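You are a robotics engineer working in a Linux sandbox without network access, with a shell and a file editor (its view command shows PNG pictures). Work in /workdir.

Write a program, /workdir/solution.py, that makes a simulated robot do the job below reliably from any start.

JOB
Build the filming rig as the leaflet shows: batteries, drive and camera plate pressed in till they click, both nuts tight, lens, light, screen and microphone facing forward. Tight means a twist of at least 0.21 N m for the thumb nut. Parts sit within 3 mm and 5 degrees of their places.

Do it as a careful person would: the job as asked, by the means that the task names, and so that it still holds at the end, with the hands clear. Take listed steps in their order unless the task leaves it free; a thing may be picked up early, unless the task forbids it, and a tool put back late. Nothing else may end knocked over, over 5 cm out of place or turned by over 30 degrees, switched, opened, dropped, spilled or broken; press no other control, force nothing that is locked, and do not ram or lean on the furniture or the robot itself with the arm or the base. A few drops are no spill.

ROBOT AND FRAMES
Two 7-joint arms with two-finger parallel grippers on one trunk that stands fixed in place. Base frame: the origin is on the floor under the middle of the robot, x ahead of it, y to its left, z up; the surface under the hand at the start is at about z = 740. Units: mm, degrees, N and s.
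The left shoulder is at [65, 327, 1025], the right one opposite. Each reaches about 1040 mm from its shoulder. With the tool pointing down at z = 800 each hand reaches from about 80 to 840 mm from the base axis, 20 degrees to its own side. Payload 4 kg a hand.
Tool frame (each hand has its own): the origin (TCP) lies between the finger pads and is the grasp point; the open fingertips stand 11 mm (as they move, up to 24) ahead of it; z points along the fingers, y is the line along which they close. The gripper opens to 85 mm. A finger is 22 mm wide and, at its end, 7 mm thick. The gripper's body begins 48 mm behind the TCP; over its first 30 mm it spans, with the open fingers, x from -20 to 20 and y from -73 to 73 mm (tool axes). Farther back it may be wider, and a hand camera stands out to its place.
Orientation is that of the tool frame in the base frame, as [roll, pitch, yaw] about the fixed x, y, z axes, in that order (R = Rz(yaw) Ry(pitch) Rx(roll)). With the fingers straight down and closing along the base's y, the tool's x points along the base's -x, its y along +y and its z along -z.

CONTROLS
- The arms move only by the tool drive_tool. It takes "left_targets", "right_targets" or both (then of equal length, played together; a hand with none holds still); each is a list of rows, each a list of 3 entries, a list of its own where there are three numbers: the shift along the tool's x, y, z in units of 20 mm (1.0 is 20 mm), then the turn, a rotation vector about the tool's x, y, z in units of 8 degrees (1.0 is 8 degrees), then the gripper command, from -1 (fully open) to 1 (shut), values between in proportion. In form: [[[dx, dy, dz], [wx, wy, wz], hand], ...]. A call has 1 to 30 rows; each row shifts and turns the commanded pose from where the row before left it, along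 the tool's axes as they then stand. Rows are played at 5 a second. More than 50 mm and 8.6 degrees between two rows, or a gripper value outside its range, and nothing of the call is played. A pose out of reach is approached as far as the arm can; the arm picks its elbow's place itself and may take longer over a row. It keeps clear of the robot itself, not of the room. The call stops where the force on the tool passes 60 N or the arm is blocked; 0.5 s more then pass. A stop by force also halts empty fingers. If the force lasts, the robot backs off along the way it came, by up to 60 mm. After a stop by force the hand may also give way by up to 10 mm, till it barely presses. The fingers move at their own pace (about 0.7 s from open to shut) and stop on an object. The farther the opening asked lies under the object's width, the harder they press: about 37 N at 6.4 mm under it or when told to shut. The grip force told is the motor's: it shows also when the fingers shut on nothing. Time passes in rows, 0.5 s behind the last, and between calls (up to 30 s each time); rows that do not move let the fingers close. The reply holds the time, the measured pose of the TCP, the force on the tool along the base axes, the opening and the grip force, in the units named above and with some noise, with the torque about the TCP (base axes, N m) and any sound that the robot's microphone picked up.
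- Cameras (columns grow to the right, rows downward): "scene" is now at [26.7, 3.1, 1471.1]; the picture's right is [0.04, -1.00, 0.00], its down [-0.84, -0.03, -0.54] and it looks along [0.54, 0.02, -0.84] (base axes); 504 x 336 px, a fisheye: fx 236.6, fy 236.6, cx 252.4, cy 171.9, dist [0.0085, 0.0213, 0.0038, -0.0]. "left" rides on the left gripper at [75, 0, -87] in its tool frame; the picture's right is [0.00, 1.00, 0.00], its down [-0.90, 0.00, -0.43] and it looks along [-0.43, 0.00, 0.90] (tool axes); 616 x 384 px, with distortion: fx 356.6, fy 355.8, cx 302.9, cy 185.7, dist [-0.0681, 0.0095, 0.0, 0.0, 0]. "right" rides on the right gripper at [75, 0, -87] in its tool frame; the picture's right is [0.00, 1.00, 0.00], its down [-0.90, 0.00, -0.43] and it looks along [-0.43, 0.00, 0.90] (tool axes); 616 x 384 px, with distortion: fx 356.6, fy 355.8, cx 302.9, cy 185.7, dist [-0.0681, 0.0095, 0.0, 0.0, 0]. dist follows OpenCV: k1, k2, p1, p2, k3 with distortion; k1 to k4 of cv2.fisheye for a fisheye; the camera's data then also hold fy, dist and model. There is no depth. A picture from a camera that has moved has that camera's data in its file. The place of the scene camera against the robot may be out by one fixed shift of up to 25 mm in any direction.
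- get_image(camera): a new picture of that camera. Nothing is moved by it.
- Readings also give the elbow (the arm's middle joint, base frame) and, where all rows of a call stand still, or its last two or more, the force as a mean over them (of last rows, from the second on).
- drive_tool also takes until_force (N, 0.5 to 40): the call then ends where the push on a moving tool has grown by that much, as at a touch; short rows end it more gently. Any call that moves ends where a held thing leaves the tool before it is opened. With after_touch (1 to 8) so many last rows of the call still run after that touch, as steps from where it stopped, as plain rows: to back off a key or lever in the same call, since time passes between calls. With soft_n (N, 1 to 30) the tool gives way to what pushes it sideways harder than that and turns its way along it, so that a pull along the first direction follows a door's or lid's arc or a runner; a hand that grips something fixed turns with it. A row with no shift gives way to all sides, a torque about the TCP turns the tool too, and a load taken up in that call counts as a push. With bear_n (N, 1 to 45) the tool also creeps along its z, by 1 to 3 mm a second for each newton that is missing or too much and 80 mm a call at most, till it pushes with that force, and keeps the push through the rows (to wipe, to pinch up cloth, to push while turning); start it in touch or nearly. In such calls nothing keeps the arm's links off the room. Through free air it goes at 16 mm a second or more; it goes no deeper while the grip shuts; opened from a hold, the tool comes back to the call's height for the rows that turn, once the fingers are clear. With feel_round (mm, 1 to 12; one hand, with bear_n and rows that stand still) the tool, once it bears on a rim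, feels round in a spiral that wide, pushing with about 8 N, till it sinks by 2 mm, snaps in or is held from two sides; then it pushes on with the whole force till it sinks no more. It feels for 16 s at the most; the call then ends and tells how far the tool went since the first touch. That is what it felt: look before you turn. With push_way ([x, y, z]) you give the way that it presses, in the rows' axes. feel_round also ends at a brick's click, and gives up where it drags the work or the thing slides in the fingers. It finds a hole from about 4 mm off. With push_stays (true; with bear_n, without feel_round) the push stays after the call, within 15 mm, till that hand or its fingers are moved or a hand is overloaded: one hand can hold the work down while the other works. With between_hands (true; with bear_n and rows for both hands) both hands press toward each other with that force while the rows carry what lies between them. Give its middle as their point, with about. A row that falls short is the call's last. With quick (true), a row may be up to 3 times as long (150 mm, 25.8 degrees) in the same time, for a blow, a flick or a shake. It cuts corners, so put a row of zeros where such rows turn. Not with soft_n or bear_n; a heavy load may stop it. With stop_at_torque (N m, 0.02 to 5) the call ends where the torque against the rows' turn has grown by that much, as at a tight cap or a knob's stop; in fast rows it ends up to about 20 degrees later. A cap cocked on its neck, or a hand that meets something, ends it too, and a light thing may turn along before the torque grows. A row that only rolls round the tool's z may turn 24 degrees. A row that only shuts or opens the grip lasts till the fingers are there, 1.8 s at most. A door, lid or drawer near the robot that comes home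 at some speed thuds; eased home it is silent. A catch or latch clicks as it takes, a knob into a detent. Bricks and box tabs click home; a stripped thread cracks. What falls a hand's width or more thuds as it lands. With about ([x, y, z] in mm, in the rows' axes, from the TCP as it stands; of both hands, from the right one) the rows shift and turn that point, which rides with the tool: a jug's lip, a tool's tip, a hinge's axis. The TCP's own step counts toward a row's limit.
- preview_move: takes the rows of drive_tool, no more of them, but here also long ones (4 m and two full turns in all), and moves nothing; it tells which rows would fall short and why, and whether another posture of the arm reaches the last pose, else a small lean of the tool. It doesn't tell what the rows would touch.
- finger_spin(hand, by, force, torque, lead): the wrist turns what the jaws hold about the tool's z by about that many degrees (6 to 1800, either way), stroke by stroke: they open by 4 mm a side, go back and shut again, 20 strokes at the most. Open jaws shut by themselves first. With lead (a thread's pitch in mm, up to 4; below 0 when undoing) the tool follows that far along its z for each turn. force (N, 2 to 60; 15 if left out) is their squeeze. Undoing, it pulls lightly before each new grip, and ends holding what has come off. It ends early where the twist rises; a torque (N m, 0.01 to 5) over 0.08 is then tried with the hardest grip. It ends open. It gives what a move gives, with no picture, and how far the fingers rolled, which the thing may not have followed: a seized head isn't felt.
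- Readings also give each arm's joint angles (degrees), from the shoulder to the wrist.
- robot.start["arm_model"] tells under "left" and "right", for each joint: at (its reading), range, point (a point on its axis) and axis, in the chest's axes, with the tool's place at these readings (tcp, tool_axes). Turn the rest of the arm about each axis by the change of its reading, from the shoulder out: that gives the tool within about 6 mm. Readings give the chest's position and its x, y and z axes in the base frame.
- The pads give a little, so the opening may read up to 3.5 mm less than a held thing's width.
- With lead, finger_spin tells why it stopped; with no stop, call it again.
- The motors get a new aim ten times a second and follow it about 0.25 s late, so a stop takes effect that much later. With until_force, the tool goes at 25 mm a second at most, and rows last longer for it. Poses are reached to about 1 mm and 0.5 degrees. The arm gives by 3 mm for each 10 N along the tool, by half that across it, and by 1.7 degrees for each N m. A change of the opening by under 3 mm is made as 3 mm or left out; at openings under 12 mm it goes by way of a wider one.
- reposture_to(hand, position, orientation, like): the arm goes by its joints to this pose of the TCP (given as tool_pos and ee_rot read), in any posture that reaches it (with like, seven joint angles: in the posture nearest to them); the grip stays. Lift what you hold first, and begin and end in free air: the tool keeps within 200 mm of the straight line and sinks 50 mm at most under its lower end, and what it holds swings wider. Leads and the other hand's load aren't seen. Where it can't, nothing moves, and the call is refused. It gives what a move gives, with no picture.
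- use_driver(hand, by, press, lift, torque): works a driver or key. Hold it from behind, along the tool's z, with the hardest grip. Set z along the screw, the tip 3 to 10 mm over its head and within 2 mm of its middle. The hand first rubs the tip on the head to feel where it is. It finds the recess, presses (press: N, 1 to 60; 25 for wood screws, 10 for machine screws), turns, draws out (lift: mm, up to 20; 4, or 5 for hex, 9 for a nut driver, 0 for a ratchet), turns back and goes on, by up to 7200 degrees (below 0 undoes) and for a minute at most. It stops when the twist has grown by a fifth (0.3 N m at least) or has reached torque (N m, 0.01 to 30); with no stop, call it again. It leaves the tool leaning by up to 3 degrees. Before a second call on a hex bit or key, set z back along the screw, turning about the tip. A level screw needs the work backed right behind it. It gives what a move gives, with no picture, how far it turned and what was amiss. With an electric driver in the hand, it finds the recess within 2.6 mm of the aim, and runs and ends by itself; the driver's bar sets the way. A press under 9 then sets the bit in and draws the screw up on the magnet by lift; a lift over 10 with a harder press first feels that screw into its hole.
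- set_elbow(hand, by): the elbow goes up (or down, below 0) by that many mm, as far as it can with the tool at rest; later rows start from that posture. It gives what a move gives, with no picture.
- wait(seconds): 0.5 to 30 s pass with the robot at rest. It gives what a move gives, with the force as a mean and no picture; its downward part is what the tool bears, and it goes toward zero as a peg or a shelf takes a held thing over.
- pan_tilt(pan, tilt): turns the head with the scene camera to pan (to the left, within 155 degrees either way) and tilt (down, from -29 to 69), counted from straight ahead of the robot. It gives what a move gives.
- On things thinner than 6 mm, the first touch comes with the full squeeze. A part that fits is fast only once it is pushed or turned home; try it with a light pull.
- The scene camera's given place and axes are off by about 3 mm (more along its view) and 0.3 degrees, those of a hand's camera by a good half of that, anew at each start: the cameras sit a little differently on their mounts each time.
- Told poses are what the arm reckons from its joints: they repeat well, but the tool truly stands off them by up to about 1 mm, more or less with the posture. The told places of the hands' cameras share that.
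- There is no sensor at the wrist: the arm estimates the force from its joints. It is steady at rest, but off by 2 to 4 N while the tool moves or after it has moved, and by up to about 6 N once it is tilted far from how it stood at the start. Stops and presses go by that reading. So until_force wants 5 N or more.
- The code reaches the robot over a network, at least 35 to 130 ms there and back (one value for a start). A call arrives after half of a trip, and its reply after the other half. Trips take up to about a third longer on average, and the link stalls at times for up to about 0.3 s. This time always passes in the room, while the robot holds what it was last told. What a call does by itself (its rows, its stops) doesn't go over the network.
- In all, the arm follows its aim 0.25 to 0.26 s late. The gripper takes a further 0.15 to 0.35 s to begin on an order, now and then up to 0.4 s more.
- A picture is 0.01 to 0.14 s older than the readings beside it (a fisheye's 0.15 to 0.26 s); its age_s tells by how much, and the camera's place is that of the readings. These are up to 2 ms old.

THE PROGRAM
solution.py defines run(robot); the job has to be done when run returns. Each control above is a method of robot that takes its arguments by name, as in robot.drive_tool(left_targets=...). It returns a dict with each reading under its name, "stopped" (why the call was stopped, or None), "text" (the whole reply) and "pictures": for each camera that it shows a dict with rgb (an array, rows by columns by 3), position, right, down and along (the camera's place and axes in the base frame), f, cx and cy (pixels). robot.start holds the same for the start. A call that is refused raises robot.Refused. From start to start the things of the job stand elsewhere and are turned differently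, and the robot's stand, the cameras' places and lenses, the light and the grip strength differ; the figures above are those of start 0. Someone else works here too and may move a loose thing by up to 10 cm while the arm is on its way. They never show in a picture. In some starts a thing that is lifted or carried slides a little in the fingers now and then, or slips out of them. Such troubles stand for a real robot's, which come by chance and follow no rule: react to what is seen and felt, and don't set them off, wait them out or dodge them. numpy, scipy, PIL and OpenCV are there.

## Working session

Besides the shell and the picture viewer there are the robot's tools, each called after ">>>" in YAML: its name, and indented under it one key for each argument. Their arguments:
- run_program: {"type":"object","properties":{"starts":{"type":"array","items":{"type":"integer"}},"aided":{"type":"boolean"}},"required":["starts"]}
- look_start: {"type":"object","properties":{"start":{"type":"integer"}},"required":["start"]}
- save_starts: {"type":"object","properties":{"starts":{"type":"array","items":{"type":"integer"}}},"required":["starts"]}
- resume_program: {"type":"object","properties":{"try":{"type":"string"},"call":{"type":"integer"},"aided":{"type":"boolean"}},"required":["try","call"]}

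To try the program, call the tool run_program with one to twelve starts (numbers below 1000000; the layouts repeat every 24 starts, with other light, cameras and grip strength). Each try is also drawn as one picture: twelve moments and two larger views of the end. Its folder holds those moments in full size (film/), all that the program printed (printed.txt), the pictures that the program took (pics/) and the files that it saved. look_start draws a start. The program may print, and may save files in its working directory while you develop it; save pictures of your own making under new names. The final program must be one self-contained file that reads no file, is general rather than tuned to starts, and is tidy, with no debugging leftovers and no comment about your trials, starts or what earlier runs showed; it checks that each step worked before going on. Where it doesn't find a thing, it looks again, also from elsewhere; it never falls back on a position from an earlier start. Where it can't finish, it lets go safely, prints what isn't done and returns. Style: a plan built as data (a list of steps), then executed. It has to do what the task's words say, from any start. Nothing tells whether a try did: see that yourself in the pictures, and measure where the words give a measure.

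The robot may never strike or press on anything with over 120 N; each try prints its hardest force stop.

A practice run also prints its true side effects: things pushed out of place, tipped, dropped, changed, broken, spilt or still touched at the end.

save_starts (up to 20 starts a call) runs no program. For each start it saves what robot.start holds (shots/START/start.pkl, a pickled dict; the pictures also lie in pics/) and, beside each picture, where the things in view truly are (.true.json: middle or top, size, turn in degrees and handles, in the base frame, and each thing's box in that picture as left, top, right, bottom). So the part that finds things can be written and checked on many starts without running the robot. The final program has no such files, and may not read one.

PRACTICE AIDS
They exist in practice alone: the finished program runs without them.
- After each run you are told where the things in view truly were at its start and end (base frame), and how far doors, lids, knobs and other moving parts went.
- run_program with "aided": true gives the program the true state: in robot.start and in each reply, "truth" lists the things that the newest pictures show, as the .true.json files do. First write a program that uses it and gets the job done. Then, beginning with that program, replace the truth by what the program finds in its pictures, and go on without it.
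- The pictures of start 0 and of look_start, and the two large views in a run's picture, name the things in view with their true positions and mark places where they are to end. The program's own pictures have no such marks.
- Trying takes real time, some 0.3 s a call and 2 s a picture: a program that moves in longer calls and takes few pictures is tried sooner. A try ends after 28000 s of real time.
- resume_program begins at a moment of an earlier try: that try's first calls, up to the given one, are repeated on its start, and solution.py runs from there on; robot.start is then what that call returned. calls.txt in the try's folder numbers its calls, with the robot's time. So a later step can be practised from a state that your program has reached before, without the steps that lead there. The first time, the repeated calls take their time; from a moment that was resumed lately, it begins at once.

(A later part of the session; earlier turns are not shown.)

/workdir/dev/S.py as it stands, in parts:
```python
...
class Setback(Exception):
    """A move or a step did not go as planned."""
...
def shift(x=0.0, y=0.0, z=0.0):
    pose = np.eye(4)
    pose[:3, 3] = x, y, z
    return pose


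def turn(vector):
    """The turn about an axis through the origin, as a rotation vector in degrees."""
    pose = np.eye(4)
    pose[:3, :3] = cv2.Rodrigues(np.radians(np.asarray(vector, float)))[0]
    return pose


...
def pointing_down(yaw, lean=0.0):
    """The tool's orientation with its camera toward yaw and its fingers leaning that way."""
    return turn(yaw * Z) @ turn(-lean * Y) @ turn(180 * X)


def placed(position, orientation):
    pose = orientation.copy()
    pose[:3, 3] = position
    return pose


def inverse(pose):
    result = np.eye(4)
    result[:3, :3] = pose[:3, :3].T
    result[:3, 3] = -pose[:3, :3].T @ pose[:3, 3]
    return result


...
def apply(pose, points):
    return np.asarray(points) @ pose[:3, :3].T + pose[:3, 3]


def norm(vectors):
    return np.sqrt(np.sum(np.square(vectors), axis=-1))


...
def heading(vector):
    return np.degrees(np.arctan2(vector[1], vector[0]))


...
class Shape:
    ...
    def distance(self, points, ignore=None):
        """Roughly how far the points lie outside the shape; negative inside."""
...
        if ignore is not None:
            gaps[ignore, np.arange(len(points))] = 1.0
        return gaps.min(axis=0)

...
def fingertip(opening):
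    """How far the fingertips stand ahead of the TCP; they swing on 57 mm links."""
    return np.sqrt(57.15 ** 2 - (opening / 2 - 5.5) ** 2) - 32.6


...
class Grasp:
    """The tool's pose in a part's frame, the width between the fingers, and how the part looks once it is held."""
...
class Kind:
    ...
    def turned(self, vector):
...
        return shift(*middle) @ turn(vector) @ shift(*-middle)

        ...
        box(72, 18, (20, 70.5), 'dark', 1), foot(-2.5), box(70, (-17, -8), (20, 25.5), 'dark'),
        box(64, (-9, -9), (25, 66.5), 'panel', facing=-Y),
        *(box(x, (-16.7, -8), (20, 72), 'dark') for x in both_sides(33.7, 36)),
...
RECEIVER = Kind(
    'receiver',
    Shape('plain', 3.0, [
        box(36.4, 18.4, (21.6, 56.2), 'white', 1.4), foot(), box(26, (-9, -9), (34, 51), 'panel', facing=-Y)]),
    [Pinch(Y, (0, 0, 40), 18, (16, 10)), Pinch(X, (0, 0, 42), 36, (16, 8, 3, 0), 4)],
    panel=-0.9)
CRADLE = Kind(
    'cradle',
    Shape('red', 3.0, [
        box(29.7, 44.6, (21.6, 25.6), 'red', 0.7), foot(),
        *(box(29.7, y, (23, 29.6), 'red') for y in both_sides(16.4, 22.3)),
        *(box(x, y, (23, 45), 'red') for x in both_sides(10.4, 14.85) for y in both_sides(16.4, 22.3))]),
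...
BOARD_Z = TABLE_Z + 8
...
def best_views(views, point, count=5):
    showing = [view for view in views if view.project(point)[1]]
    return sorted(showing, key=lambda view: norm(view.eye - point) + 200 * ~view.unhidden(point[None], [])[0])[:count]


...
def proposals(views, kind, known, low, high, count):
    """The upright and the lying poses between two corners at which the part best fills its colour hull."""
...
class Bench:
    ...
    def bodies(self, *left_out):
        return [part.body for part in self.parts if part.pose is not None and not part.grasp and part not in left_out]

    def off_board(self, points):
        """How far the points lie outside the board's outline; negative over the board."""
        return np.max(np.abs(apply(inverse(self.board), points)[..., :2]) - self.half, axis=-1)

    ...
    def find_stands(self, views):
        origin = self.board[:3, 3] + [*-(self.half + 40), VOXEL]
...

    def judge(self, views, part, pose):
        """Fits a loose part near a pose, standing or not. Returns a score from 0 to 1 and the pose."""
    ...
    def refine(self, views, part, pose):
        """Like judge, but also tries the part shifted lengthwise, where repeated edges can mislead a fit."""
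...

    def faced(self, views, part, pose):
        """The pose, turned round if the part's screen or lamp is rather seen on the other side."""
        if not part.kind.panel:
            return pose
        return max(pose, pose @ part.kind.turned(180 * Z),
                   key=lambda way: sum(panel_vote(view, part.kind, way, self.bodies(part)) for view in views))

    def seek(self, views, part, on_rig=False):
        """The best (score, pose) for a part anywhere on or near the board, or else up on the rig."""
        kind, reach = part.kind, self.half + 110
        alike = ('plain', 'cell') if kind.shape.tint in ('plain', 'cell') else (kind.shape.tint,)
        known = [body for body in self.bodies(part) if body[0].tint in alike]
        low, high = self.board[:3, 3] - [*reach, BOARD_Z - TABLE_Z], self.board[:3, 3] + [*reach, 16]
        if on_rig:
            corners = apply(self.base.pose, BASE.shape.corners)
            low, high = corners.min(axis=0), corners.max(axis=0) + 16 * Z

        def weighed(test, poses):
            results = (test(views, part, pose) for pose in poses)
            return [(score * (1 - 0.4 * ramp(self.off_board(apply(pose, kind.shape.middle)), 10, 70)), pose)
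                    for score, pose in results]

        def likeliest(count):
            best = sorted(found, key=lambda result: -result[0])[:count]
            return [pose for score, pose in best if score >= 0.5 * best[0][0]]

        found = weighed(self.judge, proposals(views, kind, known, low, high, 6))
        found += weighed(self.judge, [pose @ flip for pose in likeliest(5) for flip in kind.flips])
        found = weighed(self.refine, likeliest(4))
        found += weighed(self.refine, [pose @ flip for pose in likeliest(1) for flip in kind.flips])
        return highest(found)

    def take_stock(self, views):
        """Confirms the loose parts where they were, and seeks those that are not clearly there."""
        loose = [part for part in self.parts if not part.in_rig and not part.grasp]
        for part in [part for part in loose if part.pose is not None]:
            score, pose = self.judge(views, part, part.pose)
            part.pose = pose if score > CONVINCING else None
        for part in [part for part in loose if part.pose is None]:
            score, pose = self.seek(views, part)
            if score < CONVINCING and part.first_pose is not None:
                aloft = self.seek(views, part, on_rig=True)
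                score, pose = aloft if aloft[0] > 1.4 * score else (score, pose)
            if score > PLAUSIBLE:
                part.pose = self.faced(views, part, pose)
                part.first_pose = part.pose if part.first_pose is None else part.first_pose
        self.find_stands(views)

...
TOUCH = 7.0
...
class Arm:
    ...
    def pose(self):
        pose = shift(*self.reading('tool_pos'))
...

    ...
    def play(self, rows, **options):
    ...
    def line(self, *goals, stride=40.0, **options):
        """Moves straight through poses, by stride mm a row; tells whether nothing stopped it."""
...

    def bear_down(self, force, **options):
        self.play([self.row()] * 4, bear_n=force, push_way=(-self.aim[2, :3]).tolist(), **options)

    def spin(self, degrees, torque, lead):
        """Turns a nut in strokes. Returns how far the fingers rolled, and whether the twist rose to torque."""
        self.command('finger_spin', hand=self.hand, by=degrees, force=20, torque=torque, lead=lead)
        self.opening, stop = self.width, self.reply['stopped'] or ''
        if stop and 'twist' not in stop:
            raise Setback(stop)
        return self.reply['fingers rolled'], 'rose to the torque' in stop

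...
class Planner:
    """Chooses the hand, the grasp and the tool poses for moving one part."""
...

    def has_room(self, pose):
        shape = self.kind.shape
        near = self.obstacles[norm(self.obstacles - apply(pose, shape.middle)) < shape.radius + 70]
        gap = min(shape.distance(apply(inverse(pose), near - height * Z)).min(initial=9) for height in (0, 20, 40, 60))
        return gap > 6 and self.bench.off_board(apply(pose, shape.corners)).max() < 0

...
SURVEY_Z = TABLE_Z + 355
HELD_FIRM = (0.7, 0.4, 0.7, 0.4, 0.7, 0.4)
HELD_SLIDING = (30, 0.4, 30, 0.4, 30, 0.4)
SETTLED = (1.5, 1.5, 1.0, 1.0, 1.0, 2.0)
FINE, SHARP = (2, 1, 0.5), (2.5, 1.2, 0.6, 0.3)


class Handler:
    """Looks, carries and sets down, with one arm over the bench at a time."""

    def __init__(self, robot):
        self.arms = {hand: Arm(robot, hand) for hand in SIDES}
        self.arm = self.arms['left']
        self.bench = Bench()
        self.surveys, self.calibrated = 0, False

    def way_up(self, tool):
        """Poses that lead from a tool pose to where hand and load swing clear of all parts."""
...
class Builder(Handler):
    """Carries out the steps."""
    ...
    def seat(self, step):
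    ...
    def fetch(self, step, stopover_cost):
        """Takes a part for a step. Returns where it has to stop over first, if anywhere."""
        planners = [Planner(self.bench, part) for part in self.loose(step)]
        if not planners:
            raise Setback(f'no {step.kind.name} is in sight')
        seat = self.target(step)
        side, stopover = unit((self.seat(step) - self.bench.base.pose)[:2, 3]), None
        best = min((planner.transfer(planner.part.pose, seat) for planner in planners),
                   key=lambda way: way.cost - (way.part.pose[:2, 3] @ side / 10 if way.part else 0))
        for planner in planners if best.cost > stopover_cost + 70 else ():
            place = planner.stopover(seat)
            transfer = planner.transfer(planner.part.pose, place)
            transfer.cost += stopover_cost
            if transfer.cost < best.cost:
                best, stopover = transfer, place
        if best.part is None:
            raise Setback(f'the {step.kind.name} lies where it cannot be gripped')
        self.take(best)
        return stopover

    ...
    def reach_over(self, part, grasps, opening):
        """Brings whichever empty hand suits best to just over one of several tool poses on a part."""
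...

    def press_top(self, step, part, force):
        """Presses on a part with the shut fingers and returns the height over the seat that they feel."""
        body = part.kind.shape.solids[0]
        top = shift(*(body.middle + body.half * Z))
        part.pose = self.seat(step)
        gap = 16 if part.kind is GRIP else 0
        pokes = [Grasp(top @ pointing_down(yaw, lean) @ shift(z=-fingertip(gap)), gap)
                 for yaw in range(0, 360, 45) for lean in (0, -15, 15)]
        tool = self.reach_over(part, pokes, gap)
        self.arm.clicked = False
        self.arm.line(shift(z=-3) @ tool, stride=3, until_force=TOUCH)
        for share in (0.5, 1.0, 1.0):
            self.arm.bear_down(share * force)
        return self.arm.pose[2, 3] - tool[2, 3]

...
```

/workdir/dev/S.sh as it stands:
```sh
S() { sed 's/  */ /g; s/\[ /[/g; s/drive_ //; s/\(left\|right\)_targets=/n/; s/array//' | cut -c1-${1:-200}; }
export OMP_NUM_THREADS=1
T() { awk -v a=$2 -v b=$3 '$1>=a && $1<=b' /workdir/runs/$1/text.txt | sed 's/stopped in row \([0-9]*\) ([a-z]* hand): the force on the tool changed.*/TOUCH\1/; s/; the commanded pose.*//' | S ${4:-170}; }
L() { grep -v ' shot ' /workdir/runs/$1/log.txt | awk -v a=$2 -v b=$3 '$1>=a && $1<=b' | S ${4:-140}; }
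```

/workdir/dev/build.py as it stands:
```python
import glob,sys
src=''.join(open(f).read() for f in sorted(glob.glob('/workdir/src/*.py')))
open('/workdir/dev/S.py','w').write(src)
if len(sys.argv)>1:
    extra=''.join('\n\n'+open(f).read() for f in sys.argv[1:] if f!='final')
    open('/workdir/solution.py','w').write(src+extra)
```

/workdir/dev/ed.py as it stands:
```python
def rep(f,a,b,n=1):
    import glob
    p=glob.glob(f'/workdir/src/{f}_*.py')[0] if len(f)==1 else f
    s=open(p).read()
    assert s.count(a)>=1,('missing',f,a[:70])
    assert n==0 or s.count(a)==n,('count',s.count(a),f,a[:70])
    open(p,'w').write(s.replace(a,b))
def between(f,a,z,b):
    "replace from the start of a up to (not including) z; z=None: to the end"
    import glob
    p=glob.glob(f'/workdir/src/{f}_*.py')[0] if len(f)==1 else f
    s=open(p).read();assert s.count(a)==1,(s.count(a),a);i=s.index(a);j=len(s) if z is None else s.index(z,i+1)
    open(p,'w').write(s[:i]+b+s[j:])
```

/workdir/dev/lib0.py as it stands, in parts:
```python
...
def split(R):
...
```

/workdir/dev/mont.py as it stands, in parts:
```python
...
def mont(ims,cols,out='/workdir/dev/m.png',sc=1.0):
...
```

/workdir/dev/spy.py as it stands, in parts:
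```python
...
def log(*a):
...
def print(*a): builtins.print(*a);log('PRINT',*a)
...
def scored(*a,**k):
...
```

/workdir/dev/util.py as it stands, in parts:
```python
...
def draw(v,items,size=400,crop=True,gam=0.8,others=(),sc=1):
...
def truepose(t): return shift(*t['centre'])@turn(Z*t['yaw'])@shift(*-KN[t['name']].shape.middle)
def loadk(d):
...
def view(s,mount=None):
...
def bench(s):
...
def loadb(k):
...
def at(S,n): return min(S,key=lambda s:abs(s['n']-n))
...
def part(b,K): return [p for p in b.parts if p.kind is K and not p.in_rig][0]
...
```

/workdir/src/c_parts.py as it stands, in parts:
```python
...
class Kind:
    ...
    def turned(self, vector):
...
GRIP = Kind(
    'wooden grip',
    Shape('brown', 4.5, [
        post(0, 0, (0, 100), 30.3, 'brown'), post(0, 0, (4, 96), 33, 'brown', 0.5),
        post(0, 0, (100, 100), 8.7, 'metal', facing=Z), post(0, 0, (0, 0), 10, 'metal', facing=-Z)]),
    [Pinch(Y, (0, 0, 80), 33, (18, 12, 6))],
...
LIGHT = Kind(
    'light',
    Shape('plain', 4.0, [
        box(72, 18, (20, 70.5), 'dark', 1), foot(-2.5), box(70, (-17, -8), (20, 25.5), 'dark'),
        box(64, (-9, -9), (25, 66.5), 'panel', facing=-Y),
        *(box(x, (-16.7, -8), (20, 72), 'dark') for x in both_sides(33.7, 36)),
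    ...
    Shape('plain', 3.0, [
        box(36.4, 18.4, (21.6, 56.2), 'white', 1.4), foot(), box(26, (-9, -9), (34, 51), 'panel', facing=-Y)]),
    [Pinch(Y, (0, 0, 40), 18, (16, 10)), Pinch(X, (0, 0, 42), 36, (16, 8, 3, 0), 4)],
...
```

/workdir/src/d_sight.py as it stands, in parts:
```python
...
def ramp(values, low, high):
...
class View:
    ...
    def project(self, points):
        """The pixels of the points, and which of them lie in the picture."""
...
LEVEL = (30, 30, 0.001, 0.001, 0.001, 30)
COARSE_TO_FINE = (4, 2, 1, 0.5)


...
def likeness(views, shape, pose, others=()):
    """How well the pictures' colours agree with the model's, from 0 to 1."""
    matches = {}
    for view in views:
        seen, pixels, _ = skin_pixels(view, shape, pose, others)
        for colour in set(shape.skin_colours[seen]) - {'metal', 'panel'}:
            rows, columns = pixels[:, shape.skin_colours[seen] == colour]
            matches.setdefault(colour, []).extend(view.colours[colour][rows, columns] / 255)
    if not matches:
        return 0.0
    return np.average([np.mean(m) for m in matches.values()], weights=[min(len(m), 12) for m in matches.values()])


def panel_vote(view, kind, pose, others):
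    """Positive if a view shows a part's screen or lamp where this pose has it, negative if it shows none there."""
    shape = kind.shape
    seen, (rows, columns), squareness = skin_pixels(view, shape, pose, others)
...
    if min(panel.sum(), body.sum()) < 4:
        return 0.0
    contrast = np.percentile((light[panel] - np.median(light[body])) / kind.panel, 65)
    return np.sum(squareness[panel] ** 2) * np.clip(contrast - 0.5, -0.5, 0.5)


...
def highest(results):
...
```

View /workdir/dev/m.png

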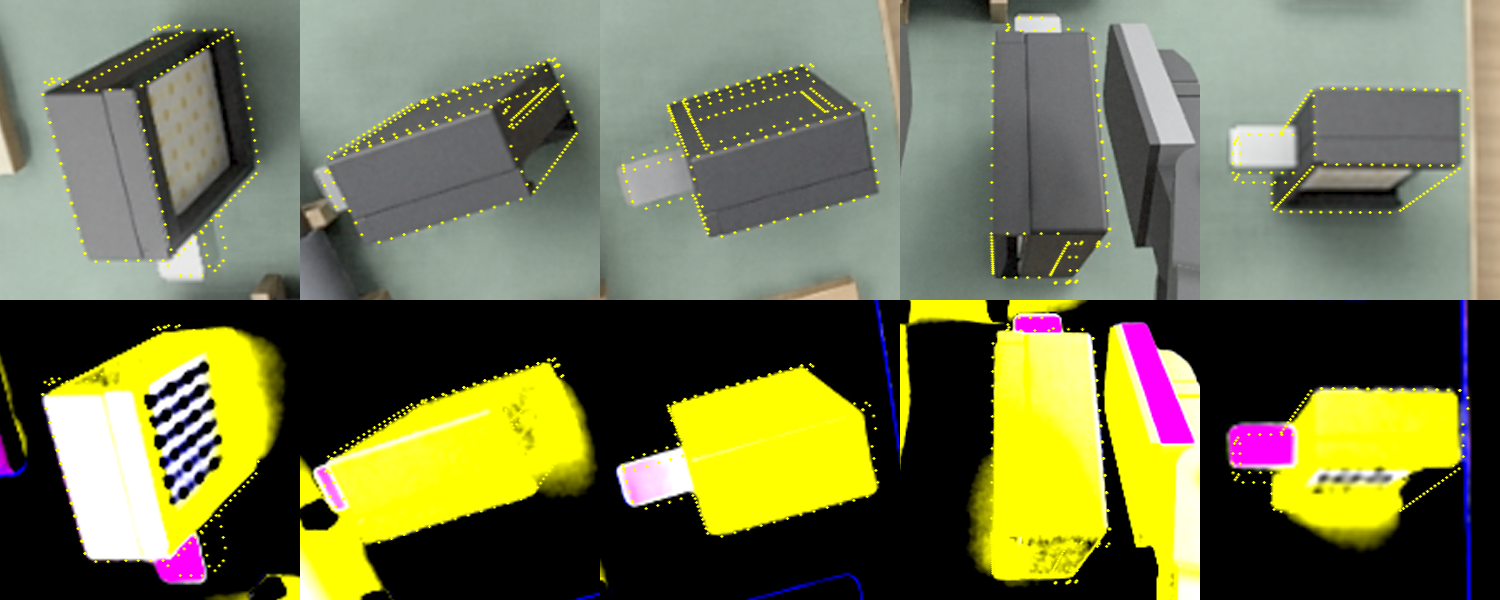

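```bash
cd /workdir/dev; . ./S.sh; cat > e1.py <<'E'
from ed import *
rep('c',"""        middle = self.shape.solids[0].middle if self.round_about is None else self.shape.middle
""","""        whole = Y * self.panel if self.round_about is None else True
        middle = np.where(whole, self.shape.middle, self.shape.solids[0].middle)
""")
rep('c',"(25, 66.5), 'white'","(25, 66.5), 'panel'")
rep('c',"(34, 51), 'screen'","(34, 51), 'panel'")
rep('d',", 'screen': np.maximum(green, ramp(light, -0.6, -1.0)),",",")
rep('d',"- {'metal'}:","- {'metal', 'panel'}:")
between('d',"    light, body = np.log","    if min(panel.sum()","""    light = np.log(view.smooth[rows, columns, 0] + 8)
    body, panel = (shape.skin_colours[seen] == colour for colour in (shape.solids[0].colour, 'panel'))
""")
E
python3 e1.py; python3 build.py spy.py; sed -i 's/def w(b,v,p,t): r=o(b,v,p,t)/def w(b,v,p,**t): r=o(b,v,p,**t)/' tf.py; (timeout 560 python3 tl.py '015_start5*' > /tmp/o1 2>&1 &  timeout 560 python3 tl.py '015_start6*' > /tmp/o2 2>&1; wait); cat /tmp/o1 /tmp/o2 | grep 'rece\|light\|Err' | cut -c5- | paste - - -; cat ../src/b_shapes.py | sed -n '/^class Shape/,$p'
```

```text
54 947 light 90 0.51 2.9 90 0 10s 	56 759 receiver 90 0.33 0.9 90 1 19s 	56 802 receiver 90 0.3 14.7 80 1 19s BAD
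56 972 receiver 90 0.26 3.0 90 1 16s 	56 1055 receiver 90 0.2 468.8 107 1 13s BAD	60 642 receiver 90 0.43 0.8 90 0 10s 
63 564 light 90 0.5 1.3 90 0 10s 	63 607 light 90 0.47 1.2 90 0 10s 	63 751 light 90 0.43 1.3 90 0 10s 
63 809 light 90 0.41 1.3 90 0 9s 	64 401 receiver 90 0.48 0.9 90 0 10s 	64 580 receiver 90 0.46 0.8 90 0 9s 
64 1007 receiver 90 0.48 1.5 90 0 10s 	64 1134 receiver 180 0.37 0.7 180 0 11s 	64 1239 receiver 180 0.42 0.6 180 0 10s 
65 823 light 81 0.45 2.1 80 0 9s 	65 960 receiver 90 0.26 645.5 107 1 14s BAD	65 1007 receiver 90 0.47 0.3 90 0 10s 
class Shape:
    """A union of solids, sampled for drawing, colour tests and collision tests."""

    def __init__(self, tint, step, solids):
        self.tint = tint
        self.solids = [s for s in solids if s.facing is None]
        marks = [s for s in solids if s.facing is not None]
        self.normals, widths = (np.stack(a, axis=1) for a in zip(*(s.slabs() for s in self.solids)))
        self.widths = widths[..., None]
        self.offsets = np.sum(self.normals * [s.middle for s in self.solids], axis=2, keepdims=True)
        self.low = np.min([s.middle - s.half for s in self.solids], axis=0)
        self.high = np.max([s.middle + s.half for s in self.solids], axis=0)
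        self.middle, self.radius = (self.low + self.high) / 2, norm(self.high - self.low) / 2
        self._sample_edges(marks, step)
        self._sample_skin(marks, 1.5 * step)

    def _sample_edges(self, marks, step):
        rows = [(*e, k) for k, s in enumerate(self.solids) for e in s.edges(step)]
        core, u, v, radius, crease, owner = map(np.array, zip(*rows))
        corner = core + radius[:, None] * (u + v) * np.where(crease, 1.0, 0.71)[:, None]
        self.corners = core + radius[:, None] * (u + v) * 0.71
        self.hulls = [self.corners[owner == k] if s.axis is not None
                      else s.middle + s.half * list(itertools.product((-1, 1), repeat=3)) for k, s in enumerate(self.solids)]
        free = np.minimum(self.distance(corner + 0.3 * (u - v), owner),
                          self.distance(corner - 0.3 * (u - v), owner)) > 0
        rows = [(*row, np.cross(row[1], row[2])) for row, keep in zip(rows, free) if keep]
        for mark in marks:
            for point, a, b, _, _ in mark.edges(0.7 * step):
                if max(a @ mark.facing, b @ mark.facing) > 0.5:
                    rows.append((point, mark.facing, mark.facing, 0.0, True, -1, np.cross(a, b)))
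        self.edges = [np.array(column) for column in zip(*rows)]

    def _sample_skin(self, marks, step):
        rows = [(*p, s.colour, k) for k, s in enumerate(self.solids) for p in s.skin(step)]
        points, normals, colours, owner = map(np.array, zip(*rows))
        colours = colours.astype('U8')
        for mark in marks:
            inside = np.all(np.abs(points - mark.middle) < mark.half + 0.1, axis=1)
            colours[inside & (normals @ mark.facing > 0.5)] = mark.colour
        keep = self.distance(points + 0.3 * normals, owner) > 0
        self.skin, self.skin_normals, self.skin_colours = points[keep], normals[keep], colours[keep]
        self.points = np.vstack([self.skin, self.corners])

    def _heights(self, points):
        return self.normals @ points.T - self.offsets

    def distance(self, points, ignore=None):
        """Roughly how far the points lie outside the shape; negative inside."""
        gaps = (np.abs(self._heights(points)) - self.widths).max(axis=0)
        if ignore is not None:
            gaps[ignore, np.arange(len(points))] = 1.0
        return gaps.min(axis=0)

    def hides(self, points, eye, ignore=None):
        """Which points have one of the solids between them and the eye."""
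        start = self._heights(points)
        slope = self._heights(eye[None]) - start + 1e-9
        middle, half = -start / slope, (self.widths - 0.2) / np.abs(slope)
        hit = np.maximum((middle - half).max(axis=0), 0) < np.minimum((middle + half).min(axis=0), 1)
        if ignore is not None:
            hit &= np.arange(len(self.solids))[:, None] != ignore
        return hit.any(axis=0)

    def outline(self, eye):
        """The edge points seen from the eye: place, direction, outward normal, is silhouette, index."""
        core, u, v, radius, crease, owner, along = self.edges
        a, b = np.sum((eye - core) * u, axis=1), np.sum((eye - core) * v, axis=1)
        rim = (a > radius) != (b > radius)
        seen = rim | (crease & (a > radius))
        reach = np.maximum(np.hypot(a, b), radius + 1e-6)
        tangent = np.arctan2(b, a) + np.where(a > radius, 1, -1) * np.arccos(radius / reach)
        angle = np.where(rim, tangent, np.pi / 4)[:, None]
        outward = np.cos(angle) * u + np.sin(angle) * v
        points = core + radius[:, None] * outward
        seen[seen] = ~self.hides(points[seen], eye, owner[seen])
        return points[seen], along[seen], outward[seen], rim[seen], np.flatnonzero(seen)


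def fingertip(opening):
    """How far the fingertips stand ahead of the TCP; they swing on 57 mm links."""
    return np.sqrt(57.15 ** 2 - (opening / 2 - 5.5) ** 2) - 32.6


@lru_cache(maxsize=None)
def hand_shape(opening, fingers_only=False):
    tip, inner = fingertip(opening), opening / 2
    solids = []
    for width, near, far, low, high in ((22, 0, 7, 38, 0), (18, 7, 13, 36, 5), (27, 2, 21, 44, 34), (30, 2, 31, 62, 41)):
        for side in (-1, 1):
            across = tuple(sorted((side * (inner + near), side * (inner + far))))
            solids.append(box(width, across, (tip - low, tip - high), 'dark'))
    solids.append(box(40, 2 * max(64, inner + 32), (-95, -48), 'dark'))
    if not fingers_only:
        solids += [post(0, 0, (-330, -78), 92, 'dark'), box((-66, 94), 36, (-118, -74), 'dark'),
                   box((0, 76), 96, (-175, -125), 'white')]
    return Shape('plain', 40.0, solids)
```

```bash
cd /workdir/dev; . ./S.sh; (timeout 570 python3 tf.py '015*' '011_start50' '011_start52' > /tmp/o1 2>&1 &  timeout 570 python3 tf.py '013*' '010*' '011_start62' > /tmp/o2 2>&1; wait); cat /tmp/o1 /tmp/o2 | S
```

```text
011_start50 73s 
011_start52 75s top bar 0.44 [0. 2. -3.] y0 t0/15
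015_start53 79s 
015_start54 73s 
015_start56 74s drive 0.29 [-2. 0. 3.] y1 t0/0; receiver 0.27 [1. 1. 0.] y-0 t0/0
015_start60 74s 
015_start63 80s 
010_start24 85s 
010_start26 73s 
010_start31 82s light 0.27 [1. -0. -1.] y0 t90/90
010_start34 80s wooden grip MISSING 0.16
011_start62 76s 
013_start49 79s 
013_start51 75s light 0.53 [1. 0. -0.] y180 t0/0
```

```bash
cd /workdir/dev; . ./S.sh; sed -i "s/box(26, (-9, -9), (34, 51), 'panel'/box(26, (-9.2, -9.2), (34, 51), 'panel'/" ../src/c_parts.py; python3 build.py spy.py; cat > t3.py <<'E'
from util import *
ims=[]
A=loadk('013_start51')[:20];b=loadb(51);p=part(b,LIGHT);V=[view(s) for s in A]
for P in (p.pose,p.pose@LIGHT.turned(180*Z)): print(np.array([panel_vote(v,LIGHT,P,b.bodies(p)) for v in V]),b.judge(V,p,P)[0])
ims+=[draw(v,[p.body],200,others=b.bodies(p),gam=.6) for v in best_views(V,p.pose[:3,3],12)]
ims+=[ims[0]*0]*(-len(ims)%6)
A=loadk('010_start34')[:20];b=loadb(34);V=[view(s) for s in A]
T={tuple(t['centre']):t for s in A for t in s['truth'] if 'grip' in t['name']};print([(k,t['tilt']) for k,t in T.items()],[p.pose is not None and p.pose[:3,3] for p in b.parts if p.kind is GRIP])
for c in T:
  for v in best_views(V,np.array(c),6):
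    p=v.project(np.array(c))[0];k=1;o=100-k*p
    ims.append(cv2.warpAffine(v.rgb,np.array([[k,0,o[0]],[0,k,o[1]]]),(200,200),flags=cv2.INTER_CUBIC))
mont(ims,6)
E
python3 t3.py
```

```text
[0. 0. 0. 0. 0. 0. 0. 0. 0. 0. 0. 0. 0. 0. 0. 0. 0. 0. 0. 0.] 0.23595472002136683
[0.  0.7 0.  0.  0.  0.  0.  0.  0.  0.  0.  0.  0.  0.  0.  0.  0.  0.  0.  0. ] 0.45862675593984953
[((571.0, 34.0, 798.0), 0), ((663.0, -241.0, 757.0), 90)] [array([571.91,  33.38, 747.99]), False]
```

View /workdir/dev/m.png

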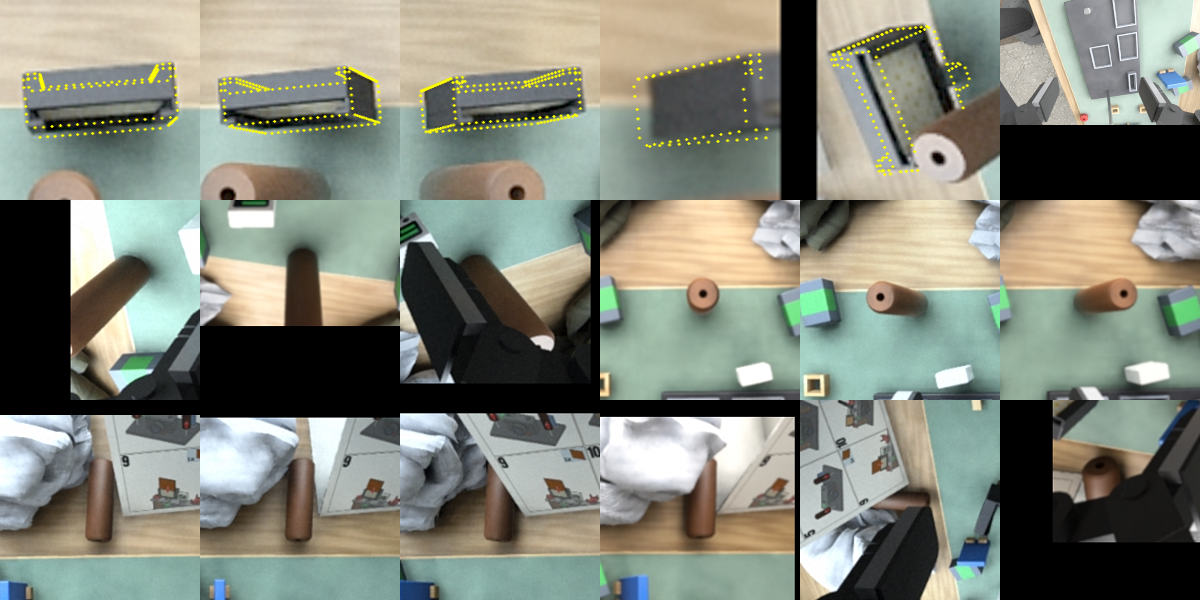

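```bash
cd /workdir/dev; . ./S.sh; cat > e1.py <<'E'
from ed import *
between('e','        def weighed(test','    def take_stock','''        def credit(result):
            return result[0] * (1 - 0.4 * ramp(self.off_board(apply(result[1], kind.shape.middle)), 10, 70))

        def likeliest(count):
            best = sorted(found, key=credit)[-count:]
            return [result[1] for result in best if credit(result) >= 0.5 * credit(best[-1])]

        found = [self.judge(views, part, pose) for pose in proposals(views, kind, known, low, high, 6)]
        found += [self.judge(views, part, pose @ flip) for pose in likeliest(5) for flip in kind.flips]
        found = [self.refine(views, part, pose) for pose in likeliest(4)]
        found += [self.refine(views, part, pose @ flip) for pose in likeliest(1) for flip in kind.flips]
        return max(found, key=credit, default=(0.0, None))

''')
rep('d',"""    if min(panel.sum()""","""    body &= (shape.skin_normals[seen] + Y) @ pose[2, :3] < 0.5
    if min(panel.sum()""")
E
python3 e1.py; python3 build.py spy.py; cat > face.py <<'E'
from util import *
for run in sorted(sum([glob.glob('/workdir/runs/'+a) for a in sys.argv[1:]],[])):
    run=run.split('/')[-1];A=loadk(run);M={s['cam']:s['mount'] for s in A[20:]}
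    if len(M)<2: continue
    b=bench(A[20]);o=[]
    for K,N in ((LIGHT,'video light'),(RECEIVER,'sound receiver')):
      for S in (A[:20],[s for s in A if N[6:] in s['tag'] and 'stand' in s['tag'] and 'take' in s['where']][:3]):
        T=[t for s in S for t in s['truth'] if t['name']==N];p=part(b,K)
        if not T or T[0]['tilt']>10: continue
        V=[view(s,M) for s in S];P=truepose(T[0]);O=b.bodies(p) if len(S)>3 else []
        R=[scored(best_views(V,P[:3,3]),K.shape,w,O,freedom=SETTLED,tolerances=FINE) for w in (P,P@K.turned(180*Z))]
        v=[sum(panel_vote(v,K,w,O) for v in V) for _,w in R]
        o.append(f"{N[6]}{len(S)} s{R[0][0]:.2f} d{R[0][0]-R[1][0]:+.2f} v{v[0]-v[1]:+.1f}")
    print(run[9:],' | '.join(o),flush=True)
E
(python3 face.py '015*' '011*' > /tmp/o1 2>&1 & python3 face.py '013*' '014*' > /tmp/o2 2>&1; wait); cat /tmp/o1 /tmp/o2
```

```text
49 l20 s0.51 d+0.24 v+17.4 | r20 s0.45 d+0.03 v+9.4
50 l20 s0.48 d+0.20 v+17.6 | l3 s0.43 d+0.15 v+1.4 | r20 s0.46 d+0.09 v+28.3 | r3 s0.73 d+0.04 v+0.0
52 l20 s0.42 d+0.16 v+12.7 | l3 s0.45 d+0.20 v+1.5 | r20 s0.43 d+0.01 v+2.8 | r3 s0.49 d+0.04 v+1.6
57 l20 s0.47 d+0.18 v+26.9 | r20 s0.30 d+0.05 v+15.1
62 l20 s0.42 d+0.19 v+16.5 | l3 s0.44 d+0.23 v-1.6 | r20 s0.44 d+0.09 v+16.9 | r3 s0.51 d+0.01 v+0.0
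70 l20 s0.50 d+0.25 v+24.5 | l3 s0.43 d+0.20 v-1.1 | r20 s0.60 d+0.07 v+16.4 | r3 s0.67 d-0.02 v+0.0
53 l20 s0.48 d+0.19 v+9.7 | l3 s0.52 d+0.26 v+3.7 | r20 s0.53 d+0.05 v+14.9 | r3 s0.61 d+0.10 v+2.2
54 l20 s0.46 d+0.19 v+26.4 | l3 s0.54 d+0.29 v+4.0 | r20 s0.45 d+0.05 v+17.0 | r3 s0.55 d+0.05 v+1.1
56 l20 s0.37 d+0.14 v+19.8 | l3 s0.38 d+0.23 v+5.5 | r20 s0.30 d+0.04 v+9.5 | r3 s0.39 d+0.06 v+2.6
60 l20 s0.42 d+0.12 v+5.5 | l3 s0.55 d+0.27 v+5.3 | r20 s0.43 d+0.08 v+5.7 | r3 s0.39 d+0.02 v+0.5
63 l20 s0.46 d+0.11 v+26.9 | l3 s0.53 d+0.20 v+4.7 | r20 s0.53 d+0.07 v-0.8 | r3 s0.00 d+0.00 v+0.0
64 l20 s0.48 d+0.23 v+20.5 | l3 s0.55 d+0.34 v+3.3 | r20 s0.57 d+0.06 v+20.4
65 l20 s0.53 d+0.17 v+3.4 | l3 s0.55 d+0.21 v+4.6 | r20 s0.37 d+0.05 v+18.6 | r3 s0.44 d+0.05 v+1.0
67 l20 s0.44 d+0.14 v+32.2 | l3 s0.40 d+0.23 v+5.5 | r20 s0.60 d+0.08 v+15.4 | r3 s0.63 d+0.08 v+1.0
49 l20 s0.57 d+0.24 v+13.4 | l3 s0.50 d+0.25 v-2.0 | r20 s0.47 d+0.04 v+10.4
51 l20 s0.47 d+0.23 v+9.4 | r20 s0.44 d+0.02 v+10.1
57 l20 s0.48 d+0.17 v+27.9 | l3 s0.53 d+0.22 v+1.3 | r20 s0.34 d+0.06 v+14.7 | r3 s0.59 d+0.02 v+0.0
59 l20 s0.41 d+0.14 v+20.2 | l3 s0.51 d+0.23 v+1.2 | r20 s0.54 d+0.04 v+9.5 | r3 s0.56 d+0.05 v+0.0
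61 l20 s0.44 d+0.23 v+39.8 | r20 s0.37 d+0.04 v+13.7
70 l20 s0.44 d+0.22 v+23.9 | r20 s0.56 d+0.08 v+18.4
53 l20 s0.46 d+0.17 v+8.9 | l3 s0.52 d+0.30 v+2.1 | r20 s0.55 d+0.05 v+14.9
54 l20 s0.48 d+0.24 v+25.0 | r20 s0.44 d+0.06 v+18.1
56 l20 s0.38 d+0.12 v+19.5 | r20 s0.29 d+0.04 v+9.5
60 l20 s0.42 d+0.12 v+5.2 | l3 s0.57 d+0.26 v+1.4 | r20 s0.41 d+0.08 v+5.9 | r3 s0.50 d-0.02 v+0.0
63 l20 s0.47 d+0.08 v+26.4 | l3 s0.53 d+0.26 v+1.4 | r20 s0.53 d+0.07 v-0.8
64 l20 s0.49 d+0.23 v+20.4 | r20 s0.57 d+0.07 v+19.6
```

```bash
cd /workdir/dev; . ./S.sh; cat > e1.py <<'E'
from ed import *
between('e','        if not part.kind.panel:','    def seek','''        kind, others = part.kind, self.bodies(part)
        if not kind.panel:
            return pose
        results = []
        for way, lead in ((pose, 1.0), (pose @ kind.turned(180 * Z), 0.0)):
            score, fitted = scored(best_views(views, way[:3, 3]), kind.shape, way, others, freedom=SETTLED, tolerances=FINE)
            results.append((lead + 40 * score + sum(panel_vote(view, kind, fitted, others) for view in views), way))
        return highest(results)[1]

''')
between('h','HELD_FIRM = ','\n\nclass Handler','')
rep('d','COARSE_TO_FINE = (4, 2, 1, 0.5)\n','''HELD_FIRM = (0.7, 0.4, 0.7, 0.4, 0.7, 0.4)
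HELD_SLIDING = (30, 0.4, 30, 0.4, 30, 0.4)
SETTLED = (1.5, 1.5, 1.0, 1.0, 1.0, 2.0)

# How far an edge may be off, round by round.
COARSE_TO_FINE, FINE, SHARP = (4, 2, 1, 0.5), (2, 1, 0.5), (2.5, 1.2, 0.6, 0.3)
''')
rep('i','''            raise Setback(f'the {step.kind.name} lies where it cannot be gripped')
''','''            self.draw_out(random.choice(planners))
            raise Setback(f'the {step.kind.name} lay where it could not be gripped')
''')
between('i','    def press_top','        for share in (0.5','''    def touch_top(self, part, spot, gap=0):
        """Brings the empty fingers down on a spot of a part, and returns where they should have met it."""
        pokes = [Grasp(inverse(part.pose) @ placed(spot, pointing_down(yaw, lean)) @ shift(z=-fingertip(gap)), gap)
                 for yaw in heading(part.pose[:, 0]) + np.arange(0, 360, 45) for lean in (0, -15, 15)]
        tool = self.reach_over(part, pokes, gap)
        self.arm.clicked = False
        self.arm.line(shift(z=-3) @ tool, stride=3, until_force=TOUCH)
        return tool

    def draw_out(self, planner):
        """Draws a part that cannot be gripped to where it has more room, with the fingertips on its top."""
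        part, arm = planner.part, self.arm
        skin = apply(part.pose, part.kind.shape.skin)
        self.touch_top(part, skin[np.argmax(skin[:, 2] - norm((skin - skin.mean(axis=0))[:, :2]) / 4)])
        self.arm.bear_down(TOUCH + 1, planner.way_out())

    def press_top(self, step, part, force):
        """Presses on a part with the shut fingers and returns the height over the seat that they feel."""
        body, part.pose = part.kind.shape.solids[0], self.seat(step)
        tool = self.touch_top(part, apply(part.pose, body.middle + body.half * Z), 16 if part.kind is GRIP else 0)
''')
rep('i','part, arm = planner.part, self.arm\n','part = planner.part\n')
between('f','    def bear_down','    def spin','''    def bear_down(self, force, way=0 * X, **options):
        """Presses straight down, and keeps pressing along a level way if one is given."""
        count = max(4, round(norm(way) / 2))
        row = self.row(shift(*(way @ self.aim[:3, :3] / count)))
        self.play([row] * count, bear_n=force, push_way=(-self.aim[2, :3]).tolist(), **options)

''')
rep('g','    def has_room','''    def way_out(self):
        """The short level shift that takes the part farthest from other things and from the board's edge."""
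        part, shape = self.part, self.kind.shape
        middle = apply(part.pose, shape.middle)
        near = self.obstacles[norm((self.obstacles - middle)[:, :2]) < shape.radius + 90]

        def room(way):
            gaps = [shape.distance(apply(inverse(part.pose), near - share * way)).min(initial=30) for share in (0.25, 0.5, 1)]
            overhead = norm((near[near[:, 2] > BOARD_Z + 50] - middle - way)[:, :2]).min(initial=90)
            return 2 * min(gaps) + gaps[-1] + overhead / 2 - max(self.bench.off_board(middle + way), -60)

        return max((45 * turn(angle * Z)[:3, 0] for angle in range(0, 360, 15)), key=room)

    def has_room''')
E
python3 e1.py; python3 build.py spy.py; time python3 mock.py 50 2>&1 | tail -8
```

```text
ok
real	0m8.557s
user	0m8.103s
sys	0m0.416s
```

```bash
cd /workdir/dev; . ./S.sh; cat > t3.py <<'E'
from util import *
for run,n,K in (('015_start56',759,RECEIVER),('015_start54',1112,CRADLE)):
    A=loadk(run);b=bench(at(A,n+8));b.find_stands([view(s) for s in A if n-46<s['n']<=n]);p=part(b,K);P=Planner(b,p)
    print(apply(p.pose,K.shape.middle),P.way_out())
    B=Builder.__new__(Builder);B.bench=b
    class A_:
        hand='right'
        def __getattr__(s,n): return lambda *a,**k: print(n,[x[:3,3] if getattr(x,'ndim',0)==2 else x for x in a])
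    B.arm=A_();B.use=B.fly_over=B.come_down=lambda *a:0
    B.draw_out(P)
E
python3 t3.py; python3 tf.py 010_start34 010_start31; cat dry.py; python3 dry.py 34 31
```

```text
[632.79 -65.06 761.16] [43.47 11.65  0.  ]
set_opening [0]
line [array([634.18, -69.48, 791.77])]
bear_down [8.0, array([43.47, 11.65,  0.  ])]
[ 457.55 -202.67  762.2 ] [ 11.65 -43.47   0.  ]
set_opening [0]
line [array([ 459.92, -226.15,  804.7 ])]
bear_down [8.0, array([ 11.65, -43.47,   0.  ])]
010_start31 89s 
010_start34 91s wooden grip 0.26 [-0. -1. -1.] y0 t90/90
from util import *
for k in sys.argv[1:]:
    print(k,flush=True);dry(loadb(k))
34
   wooden grip r cost 287 w 33 g 44.0 pick 32 127 place 60 116 0 47s
   top bar r cost 44 w 22 g 40 pick 6 3 place 0 1 0 1s
31
   top bar r cost 46 w 22 g 40 pick 11 5 place 0 1 0 0s
   light r cost 444 w 72.0 g 70 pick 15 101 place 15 223 ('STOP', array([575.,  62., 757.]), 90) 8s
   light l cost 196 w 72 g 59 pick 45 80 place 45 57 0 0s
```

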